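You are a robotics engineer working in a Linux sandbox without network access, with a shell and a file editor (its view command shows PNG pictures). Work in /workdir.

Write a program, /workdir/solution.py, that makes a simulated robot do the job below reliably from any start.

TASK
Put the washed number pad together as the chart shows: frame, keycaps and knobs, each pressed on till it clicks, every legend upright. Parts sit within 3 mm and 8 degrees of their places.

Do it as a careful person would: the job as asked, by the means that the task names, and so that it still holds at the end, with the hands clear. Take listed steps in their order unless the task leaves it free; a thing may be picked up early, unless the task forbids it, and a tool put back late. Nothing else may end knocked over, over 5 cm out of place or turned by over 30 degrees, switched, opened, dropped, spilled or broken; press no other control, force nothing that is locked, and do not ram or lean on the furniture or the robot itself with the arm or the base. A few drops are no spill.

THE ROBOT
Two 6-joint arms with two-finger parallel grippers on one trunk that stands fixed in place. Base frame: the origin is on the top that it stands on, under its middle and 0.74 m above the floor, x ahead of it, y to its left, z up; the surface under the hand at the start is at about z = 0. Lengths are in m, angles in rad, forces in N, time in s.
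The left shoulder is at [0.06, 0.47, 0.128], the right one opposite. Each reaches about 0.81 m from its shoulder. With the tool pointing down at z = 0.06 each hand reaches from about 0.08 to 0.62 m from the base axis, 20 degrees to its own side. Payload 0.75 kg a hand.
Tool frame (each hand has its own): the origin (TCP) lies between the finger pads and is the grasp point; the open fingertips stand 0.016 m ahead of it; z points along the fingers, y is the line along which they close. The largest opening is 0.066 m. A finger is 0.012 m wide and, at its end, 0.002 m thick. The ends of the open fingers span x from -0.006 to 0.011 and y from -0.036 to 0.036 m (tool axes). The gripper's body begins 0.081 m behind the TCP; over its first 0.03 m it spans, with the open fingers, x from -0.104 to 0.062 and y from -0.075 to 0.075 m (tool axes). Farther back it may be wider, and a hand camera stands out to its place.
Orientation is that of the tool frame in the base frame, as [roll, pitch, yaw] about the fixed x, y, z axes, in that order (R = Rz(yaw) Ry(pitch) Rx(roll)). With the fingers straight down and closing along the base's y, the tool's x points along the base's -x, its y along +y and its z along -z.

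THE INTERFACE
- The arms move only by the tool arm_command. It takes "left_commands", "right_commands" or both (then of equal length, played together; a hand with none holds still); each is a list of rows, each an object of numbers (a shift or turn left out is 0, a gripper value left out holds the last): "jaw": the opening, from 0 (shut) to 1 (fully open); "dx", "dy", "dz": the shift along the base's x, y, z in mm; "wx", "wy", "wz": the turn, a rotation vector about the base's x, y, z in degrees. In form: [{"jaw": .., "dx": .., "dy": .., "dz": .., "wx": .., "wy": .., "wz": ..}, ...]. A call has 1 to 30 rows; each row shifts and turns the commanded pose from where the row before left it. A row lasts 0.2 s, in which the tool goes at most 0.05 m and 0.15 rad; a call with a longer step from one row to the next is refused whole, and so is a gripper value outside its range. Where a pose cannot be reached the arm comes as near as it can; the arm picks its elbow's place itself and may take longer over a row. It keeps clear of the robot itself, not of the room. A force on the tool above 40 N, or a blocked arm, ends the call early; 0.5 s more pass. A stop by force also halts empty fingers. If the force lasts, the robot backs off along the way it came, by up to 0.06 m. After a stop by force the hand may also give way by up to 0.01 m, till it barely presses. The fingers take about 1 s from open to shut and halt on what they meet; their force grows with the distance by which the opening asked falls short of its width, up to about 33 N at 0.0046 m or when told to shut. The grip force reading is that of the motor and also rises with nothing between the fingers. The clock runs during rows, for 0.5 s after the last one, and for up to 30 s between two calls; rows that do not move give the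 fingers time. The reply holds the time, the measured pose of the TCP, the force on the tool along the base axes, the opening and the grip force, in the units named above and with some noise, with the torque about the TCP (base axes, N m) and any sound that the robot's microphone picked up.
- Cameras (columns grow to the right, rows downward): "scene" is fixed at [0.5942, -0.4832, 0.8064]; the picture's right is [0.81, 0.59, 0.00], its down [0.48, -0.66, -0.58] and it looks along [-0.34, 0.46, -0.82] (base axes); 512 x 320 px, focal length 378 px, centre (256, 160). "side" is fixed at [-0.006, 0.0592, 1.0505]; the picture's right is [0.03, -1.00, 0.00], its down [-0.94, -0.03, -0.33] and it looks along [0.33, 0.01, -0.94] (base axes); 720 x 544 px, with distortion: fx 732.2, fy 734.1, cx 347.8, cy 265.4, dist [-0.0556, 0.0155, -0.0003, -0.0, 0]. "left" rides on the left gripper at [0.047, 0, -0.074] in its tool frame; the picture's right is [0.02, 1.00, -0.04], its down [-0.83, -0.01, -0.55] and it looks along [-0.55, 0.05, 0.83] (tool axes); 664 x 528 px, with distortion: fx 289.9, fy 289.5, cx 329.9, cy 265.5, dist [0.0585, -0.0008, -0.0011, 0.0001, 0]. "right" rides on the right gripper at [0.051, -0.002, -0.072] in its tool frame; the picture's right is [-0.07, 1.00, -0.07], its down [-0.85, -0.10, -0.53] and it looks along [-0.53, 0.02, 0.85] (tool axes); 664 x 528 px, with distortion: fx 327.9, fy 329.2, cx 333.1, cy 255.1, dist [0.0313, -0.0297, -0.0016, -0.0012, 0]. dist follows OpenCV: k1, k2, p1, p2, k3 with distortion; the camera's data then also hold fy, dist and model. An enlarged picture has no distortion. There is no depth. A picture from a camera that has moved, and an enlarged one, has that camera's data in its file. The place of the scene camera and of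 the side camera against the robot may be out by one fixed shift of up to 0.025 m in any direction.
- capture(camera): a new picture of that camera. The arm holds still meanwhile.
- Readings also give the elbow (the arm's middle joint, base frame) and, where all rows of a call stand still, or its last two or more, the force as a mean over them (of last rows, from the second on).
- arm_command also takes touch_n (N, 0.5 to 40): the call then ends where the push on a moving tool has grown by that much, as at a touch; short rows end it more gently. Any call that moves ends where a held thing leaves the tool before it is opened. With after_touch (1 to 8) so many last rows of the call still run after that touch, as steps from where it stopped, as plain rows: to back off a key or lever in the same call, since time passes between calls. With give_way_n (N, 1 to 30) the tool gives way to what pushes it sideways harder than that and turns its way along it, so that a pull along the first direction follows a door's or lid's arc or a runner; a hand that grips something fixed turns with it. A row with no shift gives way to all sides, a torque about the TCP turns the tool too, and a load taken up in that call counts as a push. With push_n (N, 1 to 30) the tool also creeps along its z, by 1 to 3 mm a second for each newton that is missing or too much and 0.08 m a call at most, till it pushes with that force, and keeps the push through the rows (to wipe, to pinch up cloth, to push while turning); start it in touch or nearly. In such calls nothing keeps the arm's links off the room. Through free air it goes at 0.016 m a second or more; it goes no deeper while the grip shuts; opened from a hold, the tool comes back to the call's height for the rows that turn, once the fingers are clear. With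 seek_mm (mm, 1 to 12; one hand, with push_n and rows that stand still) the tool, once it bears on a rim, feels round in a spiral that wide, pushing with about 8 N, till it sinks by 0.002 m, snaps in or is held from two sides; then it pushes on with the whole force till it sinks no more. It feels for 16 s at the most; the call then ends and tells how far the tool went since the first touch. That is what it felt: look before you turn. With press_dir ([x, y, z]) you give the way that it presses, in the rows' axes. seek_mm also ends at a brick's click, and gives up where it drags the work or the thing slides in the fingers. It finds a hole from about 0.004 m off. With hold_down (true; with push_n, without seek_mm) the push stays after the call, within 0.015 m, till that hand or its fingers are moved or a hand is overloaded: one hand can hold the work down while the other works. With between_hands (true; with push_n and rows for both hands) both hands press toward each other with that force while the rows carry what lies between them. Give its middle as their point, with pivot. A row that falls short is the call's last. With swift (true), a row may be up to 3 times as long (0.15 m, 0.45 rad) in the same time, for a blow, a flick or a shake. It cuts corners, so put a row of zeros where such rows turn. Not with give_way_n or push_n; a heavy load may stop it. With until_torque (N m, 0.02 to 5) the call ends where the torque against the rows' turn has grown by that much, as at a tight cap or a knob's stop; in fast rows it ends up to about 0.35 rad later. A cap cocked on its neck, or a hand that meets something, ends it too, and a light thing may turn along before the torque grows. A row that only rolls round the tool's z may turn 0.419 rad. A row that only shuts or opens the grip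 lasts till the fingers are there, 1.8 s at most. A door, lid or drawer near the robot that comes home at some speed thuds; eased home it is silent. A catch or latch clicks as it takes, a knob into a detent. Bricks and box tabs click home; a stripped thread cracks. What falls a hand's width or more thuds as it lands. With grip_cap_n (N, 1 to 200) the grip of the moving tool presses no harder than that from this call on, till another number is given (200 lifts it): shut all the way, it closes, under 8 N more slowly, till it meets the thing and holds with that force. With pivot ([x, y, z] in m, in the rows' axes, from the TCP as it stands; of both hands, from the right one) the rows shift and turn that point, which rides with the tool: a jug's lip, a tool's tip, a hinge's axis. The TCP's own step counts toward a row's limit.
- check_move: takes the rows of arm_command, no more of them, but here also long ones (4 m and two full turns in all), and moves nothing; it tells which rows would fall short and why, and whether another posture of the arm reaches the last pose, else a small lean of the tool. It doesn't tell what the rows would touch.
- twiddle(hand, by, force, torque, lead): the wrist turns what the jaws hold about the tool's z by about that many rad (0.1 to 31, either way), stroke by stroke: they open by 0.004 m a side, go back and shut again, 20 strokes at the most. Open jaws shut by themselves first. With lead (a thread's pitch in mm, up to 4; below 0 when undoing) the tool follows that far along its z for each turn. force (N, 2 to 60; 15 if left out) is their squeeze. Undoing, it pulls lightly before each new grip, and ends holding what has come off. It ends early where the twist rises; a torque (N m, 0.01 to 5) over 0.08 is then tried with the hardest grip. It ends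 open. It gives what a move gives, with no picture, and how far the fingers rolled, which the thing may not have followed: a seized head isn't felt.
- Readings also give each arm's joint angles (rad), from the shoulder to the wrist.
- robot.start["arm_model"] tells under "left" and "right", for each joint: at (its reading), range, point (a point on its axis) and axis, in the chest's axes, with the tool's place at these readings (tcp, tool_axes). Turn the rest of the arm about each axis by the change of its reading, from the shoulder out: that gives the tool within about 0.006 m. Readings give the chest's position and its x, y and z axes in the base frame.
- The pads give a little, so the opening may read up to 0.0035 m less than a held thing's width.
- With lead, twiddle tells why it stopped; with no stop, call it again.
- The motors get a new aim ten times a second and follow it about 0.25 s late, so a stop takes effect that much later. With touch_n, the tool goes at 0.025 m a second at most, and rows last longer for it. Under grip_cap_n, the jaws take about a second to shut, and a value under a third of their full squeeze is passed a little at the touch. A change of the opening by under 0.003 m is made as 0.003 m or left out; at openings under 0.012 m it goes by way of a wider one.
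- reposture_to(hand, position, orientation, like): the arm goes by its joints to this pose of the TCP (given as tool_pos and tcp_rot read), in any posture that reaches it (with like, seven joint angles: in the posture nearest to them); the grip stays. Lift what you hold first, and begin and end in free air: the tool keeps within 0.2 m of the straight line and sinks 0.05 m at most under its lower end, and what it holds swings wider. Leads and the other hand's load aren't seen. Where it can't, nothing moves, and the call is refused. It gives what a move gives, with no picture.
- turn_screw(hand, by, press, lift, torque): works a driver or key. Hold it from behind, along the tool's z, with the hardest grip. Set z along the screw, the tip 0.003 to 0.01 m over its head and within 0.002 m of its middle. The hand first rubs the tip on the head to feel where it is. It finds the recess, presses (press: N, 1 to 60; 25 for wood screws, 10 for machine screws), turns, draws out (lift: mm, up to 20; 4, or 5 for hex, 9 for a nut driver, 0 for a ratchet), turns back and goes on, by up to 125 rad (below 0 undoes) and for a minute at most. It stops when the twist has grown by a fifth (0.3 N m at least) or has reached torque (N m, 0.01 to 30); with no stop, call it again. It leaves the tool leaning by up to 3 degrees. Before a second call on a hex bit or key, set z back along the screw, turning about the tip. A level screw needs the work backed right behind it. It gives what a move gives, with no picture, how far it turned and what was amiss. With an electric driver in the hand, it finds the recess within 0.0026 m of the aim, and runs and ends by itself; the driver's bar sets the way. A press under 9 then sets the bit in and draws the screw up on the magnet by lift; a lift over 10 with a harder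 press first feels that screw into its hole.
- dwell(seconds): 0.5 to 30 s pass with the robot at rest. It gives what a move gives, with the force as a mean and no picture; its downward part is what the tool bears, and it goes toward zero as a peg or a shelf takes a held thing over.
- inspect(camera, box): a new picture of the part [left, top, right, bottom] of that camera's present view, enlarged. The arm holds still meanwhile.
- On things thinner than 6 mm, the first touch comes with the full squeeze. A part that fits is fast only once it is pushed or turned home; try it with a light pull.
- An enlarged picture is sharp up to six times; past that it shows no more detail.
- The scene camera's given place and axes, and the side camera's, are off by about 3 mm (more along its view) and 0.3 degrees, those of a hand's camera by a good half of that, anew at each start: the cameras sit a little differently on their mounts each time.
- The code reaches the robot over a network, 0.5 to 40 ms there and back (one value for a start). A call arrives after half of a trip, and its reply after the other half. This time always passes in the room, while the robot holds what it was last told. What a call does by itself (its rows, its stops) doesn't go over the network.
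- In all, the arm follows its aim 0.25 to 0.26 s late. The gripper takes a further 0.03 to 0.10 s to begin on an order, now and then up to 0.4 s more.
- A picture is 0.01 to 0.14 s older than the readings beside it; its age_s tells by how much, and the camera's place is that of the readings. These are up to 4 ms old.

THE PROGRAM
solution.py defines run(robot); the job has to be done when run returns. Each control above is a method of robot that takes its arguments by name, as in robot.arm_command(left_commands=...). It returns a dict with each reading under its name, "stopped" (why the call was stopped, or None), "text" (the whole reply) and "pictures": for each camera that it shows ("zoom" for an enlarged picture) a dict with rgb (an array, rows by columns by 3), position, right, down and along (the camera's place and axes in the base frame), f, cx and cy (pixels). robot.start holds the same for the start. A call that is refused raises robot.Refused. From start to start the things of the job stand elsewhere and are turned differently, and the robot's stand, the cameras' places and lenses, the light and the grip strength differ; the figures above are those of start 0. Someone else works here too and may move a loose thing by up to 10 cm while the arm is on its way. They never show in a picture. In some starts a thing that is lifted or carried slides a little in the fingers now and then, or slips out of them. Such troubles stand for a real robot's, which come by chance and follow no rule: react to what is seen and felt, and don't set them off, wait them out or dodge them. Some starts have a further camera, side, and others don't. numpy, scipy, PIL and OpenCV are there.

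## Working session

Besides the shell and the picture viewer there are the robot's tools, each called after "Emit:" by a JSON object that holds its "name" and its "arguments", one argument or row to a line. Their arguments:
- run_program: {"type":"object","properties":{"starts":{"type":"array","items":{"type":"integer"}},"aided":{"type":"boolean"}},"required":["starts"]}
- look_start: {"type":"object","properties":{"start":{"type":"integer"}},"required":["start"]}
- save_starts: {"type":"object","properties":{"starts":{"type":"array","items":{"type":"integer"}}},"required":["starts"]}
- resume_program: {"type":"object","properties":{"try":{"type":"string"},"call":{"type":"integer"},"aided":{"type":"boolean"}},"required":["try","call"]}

Start 0 reads:
t: 0.0
left_tool_pos: [0.3731, 0.1896, 0.2172]
left_tcp_rot: [3.131, -0.01, 3.141]
left_wrist_force: [0.4, 0.5, -0.5]
left_moment: [0.0, -0.03, -0.04]
left_finger_gap: 0.066
left_gripper_force: 0.0
left_joint angles: [0.73, 0.22, 0.0, 1.321, 0.0, 1.616, 0.73]
left_elbow: [0.1521, 0.388, 0.4079]
right_tool_pos: [0.3229, -0.1466, 0.2175]
right_tcp_rot: [-3.129, -0.009, 3.142]
right_wrist_force: [-0.3, -1.8, -1.3]
right_moment: [0.06, 0.0, 0.0]
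right_finger_gap: 0.066
right_gripper_force: 0.1
right_joint angles: [0.89, 0.206, 0.0, 1.339, -0.002, 1.611, 0.888]
right_elbow: [0.1351, -0.3769, 0.4091]
chest position: [0.0001, 0.0, 0.128]
chest axes: [[1.0, -0.0004, 0.0], [0.0004, 1.0, 0.0], [0.0, 0.0, 1.0]]
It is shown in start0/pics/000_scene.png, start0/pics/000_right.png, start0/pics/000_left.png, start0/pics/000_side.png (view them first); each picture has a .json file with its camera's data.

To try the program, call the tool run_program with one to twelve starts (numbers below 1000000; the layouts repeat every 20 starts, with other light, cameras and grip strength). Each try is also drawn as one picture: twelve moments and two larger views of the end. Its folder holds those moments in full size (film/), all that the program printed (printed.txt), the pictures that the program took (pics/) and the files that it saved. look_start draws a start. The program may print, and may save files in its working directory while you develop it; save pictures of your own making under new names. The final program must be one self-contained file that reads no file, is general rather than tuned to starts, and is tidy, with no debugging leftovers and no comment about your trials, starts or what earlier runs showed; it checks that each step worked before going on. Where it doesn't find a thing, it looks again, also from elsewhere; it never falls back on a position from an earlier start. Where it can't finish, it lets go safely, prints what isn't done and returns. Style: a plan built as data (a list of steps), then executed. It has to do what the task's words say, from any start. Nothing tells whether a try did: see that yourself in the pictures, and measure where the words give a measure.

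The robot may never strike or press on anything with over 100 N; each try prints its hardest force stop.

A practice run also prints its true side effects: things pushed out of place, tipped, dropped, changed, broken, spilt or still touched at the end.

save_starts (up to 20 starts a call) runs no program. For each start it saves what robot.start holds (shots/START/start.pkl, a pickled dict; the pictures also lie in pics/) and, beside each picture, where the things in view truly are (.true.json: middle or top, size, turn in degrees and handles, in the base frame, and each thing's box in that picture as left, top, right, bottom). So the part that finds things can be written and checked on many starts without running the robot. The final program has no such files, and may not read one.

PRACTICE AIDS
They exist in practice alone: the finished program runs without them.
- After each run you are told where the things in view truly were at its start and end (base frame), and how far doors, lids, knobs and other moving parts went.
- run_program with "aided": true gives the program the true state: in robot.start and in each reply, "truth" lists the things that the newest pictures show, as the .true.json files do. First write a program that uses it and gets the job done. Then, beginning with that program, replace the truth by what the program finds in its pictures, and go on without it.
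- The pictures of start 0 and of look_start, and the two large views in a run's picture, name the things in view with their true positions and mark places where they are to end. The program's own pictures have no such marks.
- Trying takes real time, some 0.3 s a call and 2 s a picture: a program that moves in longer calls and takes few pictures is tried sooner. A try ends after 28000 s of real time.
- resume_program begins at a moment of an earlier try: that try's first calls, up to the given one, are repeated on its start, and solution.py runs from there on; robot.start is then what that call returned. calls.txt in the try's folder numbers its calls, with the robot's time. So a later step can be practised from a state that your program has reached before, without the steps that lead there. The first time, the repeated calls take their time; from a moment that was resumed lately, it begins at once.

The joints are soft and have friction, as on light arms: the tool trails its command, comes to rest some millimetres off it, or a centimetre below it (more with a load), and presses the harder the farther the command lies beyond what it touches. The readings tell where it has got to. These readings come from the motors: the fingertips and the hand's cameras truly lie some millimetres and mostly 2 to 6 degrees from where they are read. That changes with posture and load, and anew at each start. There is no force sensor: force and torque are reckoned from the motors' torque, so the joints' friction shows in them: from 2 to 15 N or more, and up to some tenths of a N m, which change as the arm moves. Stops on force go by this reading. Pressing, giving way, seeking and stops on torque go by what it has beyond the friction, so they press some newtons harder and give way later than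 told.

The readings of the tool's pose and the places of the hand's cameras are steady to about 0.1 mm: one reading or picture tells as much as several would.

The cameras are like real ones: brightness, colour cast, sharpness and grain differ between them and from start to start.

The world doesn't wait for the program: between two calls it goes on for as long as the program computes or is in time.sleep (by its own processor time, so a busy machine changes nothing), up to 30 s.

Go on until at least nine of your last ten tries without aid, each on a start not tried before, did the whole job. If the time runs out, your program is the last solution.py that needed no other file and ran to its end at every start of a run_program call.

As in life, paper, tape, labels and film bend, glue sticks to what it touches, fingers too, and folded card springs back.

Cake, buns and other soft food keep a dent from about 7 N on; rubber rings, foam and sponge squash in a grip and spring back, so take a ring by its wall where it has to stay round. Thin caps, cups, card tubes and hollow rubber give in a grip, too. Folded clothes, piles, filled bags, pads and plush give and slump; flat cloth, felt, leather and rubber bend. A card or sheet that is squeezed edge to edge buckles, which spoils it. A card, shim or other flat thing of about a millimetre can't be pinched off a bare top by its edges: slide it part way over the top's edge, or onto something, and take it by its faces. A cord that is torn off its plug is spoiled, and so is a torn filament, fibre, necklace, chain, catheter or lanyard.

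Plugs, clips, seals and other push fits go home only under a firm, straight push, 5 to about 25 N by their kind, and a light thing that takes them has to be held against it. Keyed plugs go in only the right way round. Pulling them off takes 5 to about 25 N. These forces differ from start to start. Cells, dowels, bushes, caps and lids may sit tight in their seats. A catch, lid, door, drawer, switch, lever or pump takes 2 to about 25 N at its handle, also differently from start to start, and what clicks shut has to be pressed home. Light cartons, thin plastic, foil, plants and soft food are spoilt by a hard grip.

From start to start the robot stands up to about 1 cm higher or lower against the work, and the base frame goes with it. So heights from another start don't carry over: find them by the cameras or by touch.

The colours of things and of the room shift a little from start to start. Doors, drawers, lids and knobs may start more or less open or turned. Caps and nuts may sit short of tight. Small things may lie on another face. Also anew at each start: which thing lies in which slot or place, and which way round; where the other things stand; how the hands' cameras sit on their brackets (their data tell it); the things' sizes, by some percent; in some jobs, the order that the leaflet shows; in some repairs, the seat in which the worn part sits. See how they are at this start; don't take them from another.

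```bash
cd /workdir; ls -laR . | head -50; cat start0/pics/*.json; nproc; free -g; python3 -V; python3 -c "import cv2,scipy,numpy;print(cv2.__version__,scipy.__version__,numpy.__version__)"
```

```text
.:
total 16
drwxr-xr-x  4 agent agent 4096 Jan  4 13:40 .
drwxr-xr-x 22 root  root  4096 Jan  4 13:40 ..
drwxr-xr-x  2 agent agent 4096 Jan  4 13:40 pics
drwxr-xr-x  3 agent agent 4096 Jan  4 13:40 start0

./pics:
total 8
drwxr-xr-x 2 agent agent 4096 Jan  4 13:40 .
drwxr-xr-x 4 agent agent 4096 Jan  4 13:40 ..

./start0:
total 12
drwxr-xr-x 3 agent agent 4096 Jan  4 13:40 .
drwxr-xr-x 4 agent agent 4096 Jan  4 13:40 ..
drwxr-xr-x 2 agent agent 4096 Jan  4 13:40 pics

./start0/pics:
total 1564
drwxr-xr-x 2 agent agent   4096 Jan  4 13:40 .
drwxr-xr-x 3 agent agent   4096 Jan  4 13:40 ..
-rw-r--r-- 1 agent agent    277 Jan  1  1970 000_left.json
-rw-r--r-- 1 agent agent 356960 Jan  1  1970 000_left.png
-rw-r--r-- 1 agent agent    279 Jan  1  1970 000_right.json
-rw-r--r-- 1 agent agent 450255 Jan  1  1970 000_right.png
-rw-r--r-- 1 agent agent    197 Jan  1  1970 000_scene.json
-rw-r--r-- 1 agent agent 249452 Jan  1  1970 000_scene.png
-rw-r--r-- 1 agent agent    275 Jan  1  1970 000_side.json
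-rw-r--r-- 1 agent agent 512860 Jan  1  1970 000_side.png
{"position": [0.3269, 0.1891, 0.2901], "right": [-0.0151, 0.9983, 0.0564], "down": [0.841, -0.0178, 0.5409], "along": [0.5409, 0.0556, -0.8392], "f": 289.9, "cx": 329.9, "cy": 265.5, "fy": 289.5, "dist": [0.0585, -0.0008, -0.0011, 0.0001, 0], "model": "radial", "age_s": 0.114}{"position": [0.2723, -0.1475, 0.2897], "right": [0.0731, 0.9959, 0.0545], "down": [0.8502, -0.0908, 0.5187], "along": [0.5214, 0.0084, -0.8533], "f": 327.9, "cx": 333.1, "cy": 255.1, "fy": 329.2, "dist": [0.0313, -0.0297, -0.0016, -0.0012, 0], "model": "radial", "age_s": 0.098}{"position": [0.5942, -0.4832, 0.8064], "right": [0.8078, 0.5895, 0.0], "down": [0.4822, -0.6608, -0.5751], "along": [-0.339, 0.4646, -0.8181], "f": 378.2, "cx": 256.0, "cy": 160.0, "age_s": 0.103}{"position": [-0.006, 0.0592, 1.0505], "right": [0.0311, -0.9995, 0.0], "down": [-0.9444, -0.0294, -0.3275], "along": [0.3273, 0.0102, -0.9449], "f": 732.2, "cx": 347.8, "cy": 265.4, "fy": 734.1, "dist": [-0.0556, 0.0155, -0.0003, -0.0, 0], "model": "radial", "age_s": 0.096}2
               total        used        free      shared  buff/cache   available
Mem:               3           0           3           0           0           3
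Swap:              0           0           0
Python 3.13.15
4.12.0 1.16.1 2.3.5
```

View /workdir/start0/pics/000_scene.png

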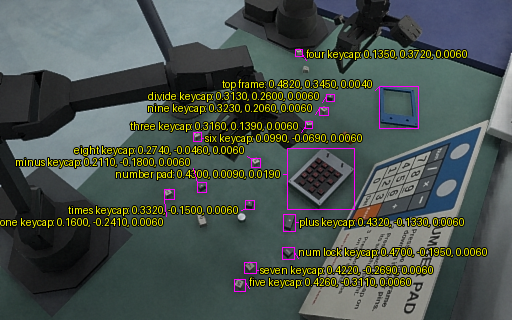

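View /workdir/start0/pics/000_right.png

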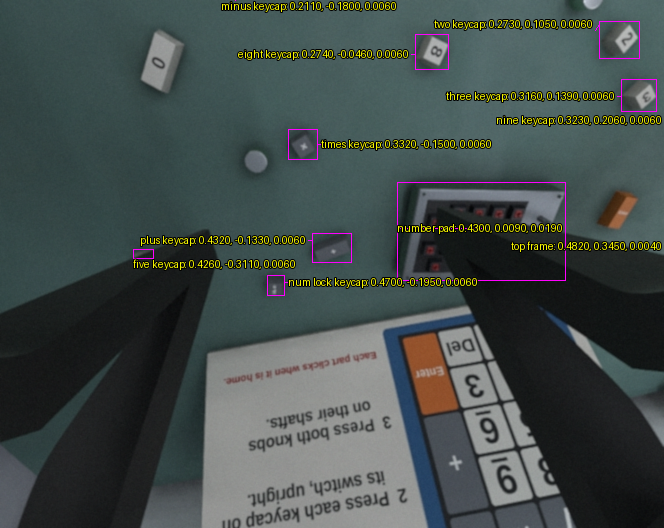

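View /workdir/start0/pics/000_left.png

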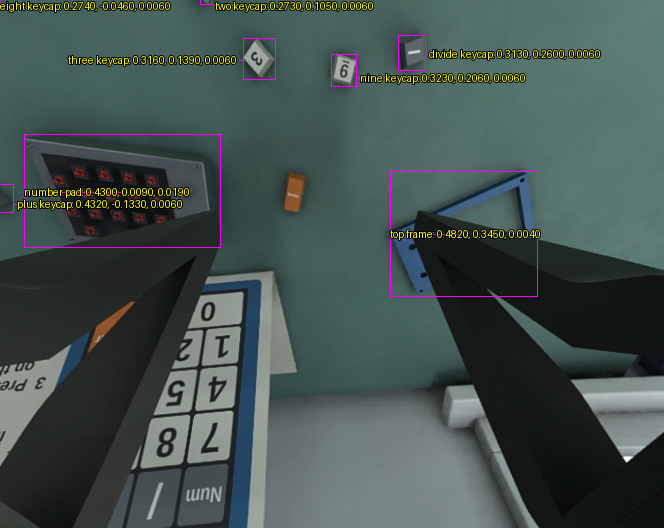

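View /workdir/start0/pics/000_side.png

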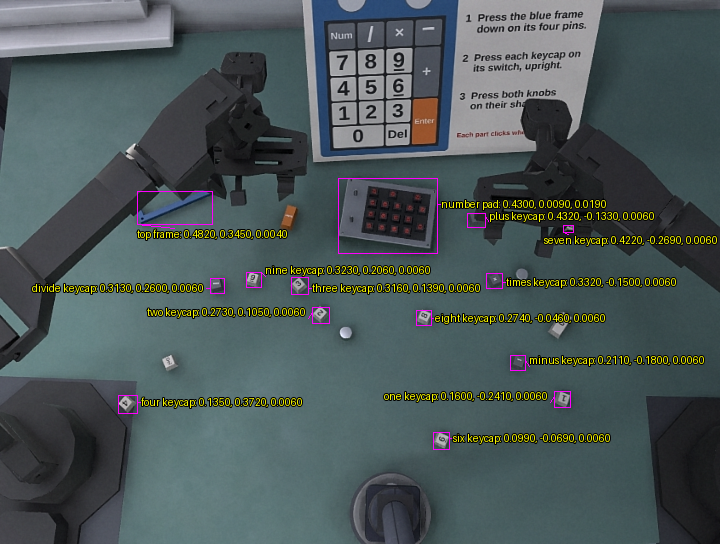

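Emit:
{"name": "save_starts", "arguments": {
  "starts": [0,1,2,3,4,5,6,7,8,9,10,11,12,13,14,15,16,17,18,19]
}}

```text
shots/0: start.pkl, pics/000_scene.true.json, pics/000_right.true.json, pics/000_left.true.json, pics/000_side.true.json
shots/1: start.pkl, pics/000_scene.true.json, pics/000_right.true.json, pics/000_left.true.json, pics/000_side.true.json
shots/2: start.pkl, pics/000_scene.true.json, pics/000_right.true.json, pics/000_left.true.json, pics/000_side.true.json
shots/3: start.pkl, pics/000_scene.true.json, pics/000_right.true.json, pics/000_left.true.json, pics/000_side.true.json
shots/4: start.pkl, pics/000_scene.true.json, pics/000_right.true.json, pics/000_left.true.json, pics/000_side.true.json
shots/5: start.pkl, pics/000_scene.true.json, pics/000_right.true.json, pics/000_left.true.json, pics/000_side.true.json
shots/6: start.pkl, pics/000_scene.true.json, pics/000_right.true.json, pics/000_left.true.json, pics/000_side.true.json
shots/7: start.pkl, pics/000_scene.true.json, pics/000_right.true.json, pics/000_left.true.json, pics/000_side.true.json
shots/8: start.pkl, pics/000_scene.true.json, pics/000_right.true.json, pics/000_left.true.json, pics/000_side.true.json
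shots/9: start.pkl, pics/000_scene.true.json, pics/000_right.true.json, pics/000_left.true.json, pics/000_side.true.json
shots/10: start.pkl, pics/000_scene.true.json, pics/000_right.true.json, pics/000_left.true.json, pics/000_side.true.json
shots/11: start.pkl, pics/000_scene.true.json, pics/000_right.true.json, pics/000_left.true.json, pics/000_side.true.json
shots/12: start.pkl, pics/000_scene.true.json, pics/000_right.true.json, pics/000_left.true.json, pics/000_side.true.json
shots/13: start.pkl, pics/000_scene.true.json, pics/000_right.true.json, pics/000_left.true.json, pics/000_side.true.json
shots/14: start.pkl, pics/000_scene.true.json, pics/000_right.true.json, pics/000_left.true.json, pics/000_side.true.json
shots/15: start.pkl, pics/000_scene.true.json, pics/000_right.true.json, pics/000_left.true.json, pics/000_side.true.json
shots/16: start.pkl, pics/000_scene.true.json, pics/000_right.true.json, pics/000_left.true.json, pics/000_side.true.json
shots/17: start.pkl, pics/000_scene.true.json, pics/000_right.true.json, pics/000_left.true.json, pics/000_side.true.json
shots/18: start.pkl, pics/000_scene.true.json, pics/000_right.true.json, pics/000_left.true.json, pics/000_side.true.json
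shots/19: start.pkl, pics/000_scene.true.json, pics/000_right.true.json, pics/000_left.true.json, pics/000_side.true.json
```

```bash
cd /workdir; ls shots/0 shots/0/pics; cat shots/0/pics/000_side.true.json; echo; python3 -c "
import pickle
d=pickle.load(open('shots/0/start.pkl','rb'))
for k,v in d.items():
    if k=='pictures':
        for c,p in v.items(): print(c,{a:(b.shape if a=='rgb' else b) for a,b in p.items()})
    else: print(k,repr(v))
"
```

```text
shots/0:
pics
start.pkl

shots/0/pics:
000_left.json
000_left.png
000_left.true.json
000_right.json
000_right.png
000_right.true.json
000_scene.json
000_scene.png
000_scene.true.json
000_side.json
000_side.png
000_side.true.json
{"time_s": 0.0, "things": [{"name": "number pad", "centre": [0.43, 0.009, 0.019], "size": [0.097, 0.138, 0.038], "yaw": -7.0, "tilt": 0, "foot_top_z": [0.0, 0.038], "box": [338, 178, 437, 253]}, {"name": "top frame", "centre": [0.482, 0.345, 0.004], "size": [0.097, 0.138, 0.008], "yaw": -153.0, "tilt": 0, "foot_top_z": [0.0, 0.008], "box": [137, 191, 212, 224]}, {"name": "num lock keycap", "centre": [0.47, -0.195, 0.006], "size": [0.018, 0.018, 0.012], "yaw": -10.0, "tilt": 0, "foot_top_z": [0.0, 0.012]}, {"name": "divide keycap", "centre": [0.313, 0.26, 0.006], "size": [0.018, 0.018, 0.012], "yaw": 16.0, "tilt": 0, "foot_top_z": [0.0, 0.012], "box": [210, 278, 224, 293]}, {"name": "times keycap", "centre": [0.332, -0.15, 0.006], "size": [0.018, 0.018, 0.012], "yaw": -154.0, "tilt": 0, "foot_top_z": [0.0, 0.012], "box": [486, 273, 502, 288]}, {"name": "minus keycap", "centre": [0.211, -0.18, 0.006], "size": [0.018, 0.018, 0.012], "yaw": 72.0, "tilt": 0, "foot_top_z": [0.0, 0.012], "box": [510, 355, 525, 370]}, {"name": "seven keycap", "centre": [0.422, -0.269, 0.006], "size": [0.018, 0.018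, 0.012], "yaw": -101.0, "tilt": 0, "foot_top_z": [0.0, 0.012], "box": [563, 225, 573, 232]}, {"name": "eight keycap", "centre": [0.274, -0.046, 0.006], "size": [0.018, 0.018, 0.012], "yaw": 155.0, "tilt": 0, "foot_top_z": [0.0, 0.012], "box": [416, 310, 431, 325]}, {"name": "nine keycap", "centre": [0.323, 0.206, 0.006], "size": [0.018, 0.018, 0.012], "yaw": 76.0, "tilt": 0, "foot_top_z": [0.0, 0.012], "box": [246, 272, 261, 287]}, {"name": "plus keycap", "centre": [0.432, -0.133, 0.006], "size": [0.018, 0.037, 0.012], "yaw": -164.0, "tilt": 0, "foot_top_z": [0.0, 0.012], "box": [467, 213, 485, 227]}, {"name": "four keycap", "centre": [0.135, 0.372, 0.006], "size": [0.018, 0.018, 0.012], "yaw": -36.0, "tilt": 0, "foot_top_z": [0.0, 0.012], "box": [118, 395, 137, 413]}, {"name": "five keycap", "centre": [0.426, -0.311, 0.006], "size": [0.018, 0.018, 0.012], "yaw": 9.0, "tilt": 0, "foot_top_z": [0.0, 0.012]}, {"name": "six keycap", "centre": [0.099, -0.069, 0.006], "size": [0.018, 0.018, 0.012], "yaw": 157.0, "tilt": 0, "foot_top_z": [0.0, 0.012], "box": [433, 432, 449, 449]}, {"name": "one keycap", "centre": [0.16, -0.241, 0.006], "size": [0.018, 0.018, 0.012], "yaw": -111.0, "tilt": 0, "foot_top_z": [0.0, 0.012], "box": [554, 391, 570, 407]}, {"name": "two keycap", "centre": [0.273, 0.105, 0.006], "size": [0.018, 0.018, 0.012], "yaw": -130.0, "tilt": 0, "foot_top_z": [0.0, 0.012], "box": [312, 307, 329, 323]}, {"name": "three keycap", "centre": [0.316, 0.139, 0.006], "size": [0.018, 0.018, 0.012], "yaw": 134.0, "tilt": 0, "foot_top_z": [0.0, 0.012], "box": [291, 277, 308, 294]}]}
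stopped None
text 't: 0.0\nleft_tool_pos: [0.3731, 0.1896, 0.2172]\nleft_tcp_rot: [3.131, -0.01, 3.141]\nleft_wrist_force: [0.4, 0.5, -0.5]\nleft_moment: [0.0, -0.03, -0.04]\nleft_finger_gap: 0.066\nleft_gripper_force: 0.0\nleft_joint angles: [0.73, 0.22, 0.0, 1.321, 0.0, 1.616, 0.73]\nleft_elbow: [0.1521, 0.388, 0.4079]\nright_tool_pos: [0.3229, -0.1466, 0.2175]\nright_tcp_rot: [-3.129, -0.009, 3.142]\nright_wrist_force: [-0.3, -1.8, -1.3]\nright_moment: [0.06, 0.0, 0.0]\nright_finger_gap: 0.066\nright_gripper_force: 0.1\nright_joint angles: [0.89, 0.206, 0.0, 1.339, -0.002, 1.611, 0.888]\nright_elbow: [0.1351, -0.3769, 0.4091]\nchest position: [0.0001, 0.0, 0.128]\nchest axes: [[1.0, -0.0004, 0.0], [0.0004, 1.0, 0.0], [0.0, 0.0, 1.0]]'
t 0.0
left_tool_pos [0.3731, 0.1896, 0.2172]
left_tcp_rot [3.131, -0.01, 3.141]
left_wrist_force [0.4, 0.5, -0.5]
left_moment [0.0, -0.03, -0.04]
left_finger_gap 0.066
left_gripper_force 0.0
left_joint angles [0.73, 0.22, 0.0, 1.321, 0.0, 1.616, 0.73]
left_elbow [0.1521, 0.388, 0.4079]
right_tool_pos [0.3229, -0.1466, 0.2175]
right_tcp_rot [-3.129, -0.009, 3.142]
right_wrist_force [-0.3, -1.8, -1.3]
right_moment [0.06, 0.0, 0.0]
right_finger_gap 0.066
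right_gripper_force 0.1
right_joint angles [0.89, 0.206, 0.0, 1.339, -0.002, 1.611, 0.888]
right_elbow [0.1351, -0.3769, 0.4091]
chest position [0.0001, 0.0, 0.128]
chest axes [[1.0, -0.0004, 0.0], [0.0004, 1.0, 0.0], [0.0, 0.0, 1.0]]
scene {'position': array([ 0.5942, -0.4832,  0.8064]), 'right': array([0.8078, 0.5895, 0.    ]), 'down': array([ 0.4822, -0.6608, -0.5751]), 'along': array([-0.339 ,  0.4646, -0.8181]), 'f': 378.2, 'cx': 256.0, 'cy': 160.0, 'age_s': 0.103, 'rgb': (320, 512, 3)}
right {'position': array([ 0.2723, -0.1475,  0.2897]), 'right': array([0.0731, 0.9959, 0.0545]), 'down': array([ 0.8502, -0.0908,  0.5187]), 'along': array([ 0.5214,  0.0084, -0.8533]), 'f': 327.9, 'cx': 333.1, 'cy': 255.1, 'fy': 329.2, 'dist': array([ 0.0313, -0.0297, -0.0016, -0.0012,  0.    ]), 'model': 'radial', 'age_s': 0.098, 'rgb': (528, 664, 3)}
left {'position': array([0.3269, 0.1891, 0.2901]), 'right': array([-0.0151,  0.9983,  0.0564]), 'down': array([ 0.841 , -0.0178,  0.5409]), 'along': array([ 0.5409,  0.0556, -0.8392]), 'f': 289.9, 'cx': 329.9, 'cy': 265.5, 'fy': 289.5, 'dist': array([ 0.0585, -0.0008, -0.0011,  0.0001,  0.    ]), 'model': 'radial', 'age_s': 0.114, 'rgb': (528, 664, 3)}
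side {'position': array([-0.006 ,  0.0592,  1.0505]), 'right': array([ 0.0311, -0.9995,  0.    ]), 'down': array([-0.9444, -0.0294, -0.3275]), 'along': array([ 0.3273,  0.0102, -0.9449]), 'f': 732.2, 'cx': 347.8, 'cy': 265.4, 'fy': 734.1, 'dist': array([-0.0556,  0.0155, -0.0003, -0.    ,  0.    ]), 'model': 'radial', 'age_s': 0.096, 'rgb': (544, 720, 3)}
arm_model {'left': {'at': [0.73042, 0.21921, 0.0, 1.32156, -0.00017, 1.61617, 0.72972], 'range': [[-3.05433, 3.05433], [-1.81514, 1.22173], [0.0, 0.0], [0.03491, 3.10669], [-3.05433, 3.05433], [-1.8326, 2.19911], [-3.05433, 3.05433]], 'point': [[0.06, 0.47, -0.048], [0.06, 0.47, 0.0], [0.06, 0.47, 0.0], [0.1519, 0.3877, 0.2799], [0.3008, 0.2543, 0.2859], [0.3753, 0.1877, 0.2889], [0.3741, 0.1887, 0.1842]], 'axis': [[0.0, 0.0, -1.0], [0.6671, 0.7449, 0.0], [0.0, 0.0, 0.0], [0.6671, 0.7449, 0.0], [-0.7446, 0.6668, -0.0301], [0.6671, 0.7449, 0.0002], [0.0113, -0.0104, 0.9999]], 'slides': [False, False, False, False, False, False, False], 'tcp': [0.3731, 0.1897, 0.0892], 'tool_axes': [[-0.9999, -0.0003, 0.0105], [-0.0002, 0.9999, 0.0104], [-0.0105, 0.0104, -0.9999]]}, 'right': {'at': [0.88925, 0.20665, 0.0, 1.33884, -0.00105, 1.61094, 0.88802], 'range': [[-3.05433, 3.05433], [-1.81514, 1.22173], [0.0, 0.0], [0.03491, 3.10669], [-3.05433, 3.05433], [-1.8326, 2.19911], [-3.05433, 3.05433]], 'point': [[0.06, -0.47, -0.048], [0.06, -0.47, 0.0], [0.06, -0.47, 0.0], [0.1355, -0.3769, 0.2814], [0.2614, -0.2216, 0.2865], [0.3244, -0.144, 0.289], [0.3235, -0.1453, 0.1843]], 'axis': [[0.0, 0.0, 1.0], [-0.7766, 0.6299, 0.0], [0.0, 0.0, 0.0], [-0.7766, 0.6299, 0.0], [0.6297, 0.7764, 0.0252], [-0.7766, 0.63, -0.001], [-0.0087, -0.0122, -0.9999]], 'slides': [False, False, False, False, False, False, False], 'tcp': [0.3228, -0.1465, 0.0893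], 'tool_axes': [[-1.0, -0.0003, 0.0079], [-0.0004, 0.9999, -0.0122], [-0.0079, -0.0122, -0.9999]]}}
```

```bash
cd /workdir; pip list 2>/dev/null; fc-list | head -30; which gcc g++ cc clang
```

```text
bash: fc-list: command not found
which: no gcc in (/usr/local/sbin:/usr/local/bin:/usr/sbin:/usr/bin:/sbin:/bin)
which: no g++ in (/usr/local/sbin:/usr/local/bin:/usr/sbin:/usr/bin:/sbin:/bin)
which: no cc in (/usr/local/sbin:/usr/local/bin:/usr/sbin:/usr/bin:/sbin:/bin)
which: no clang in (/usr/local/sbin:/usr/local/bin:/usr/sbin:/usr/bin:/sbin:/bin)
```

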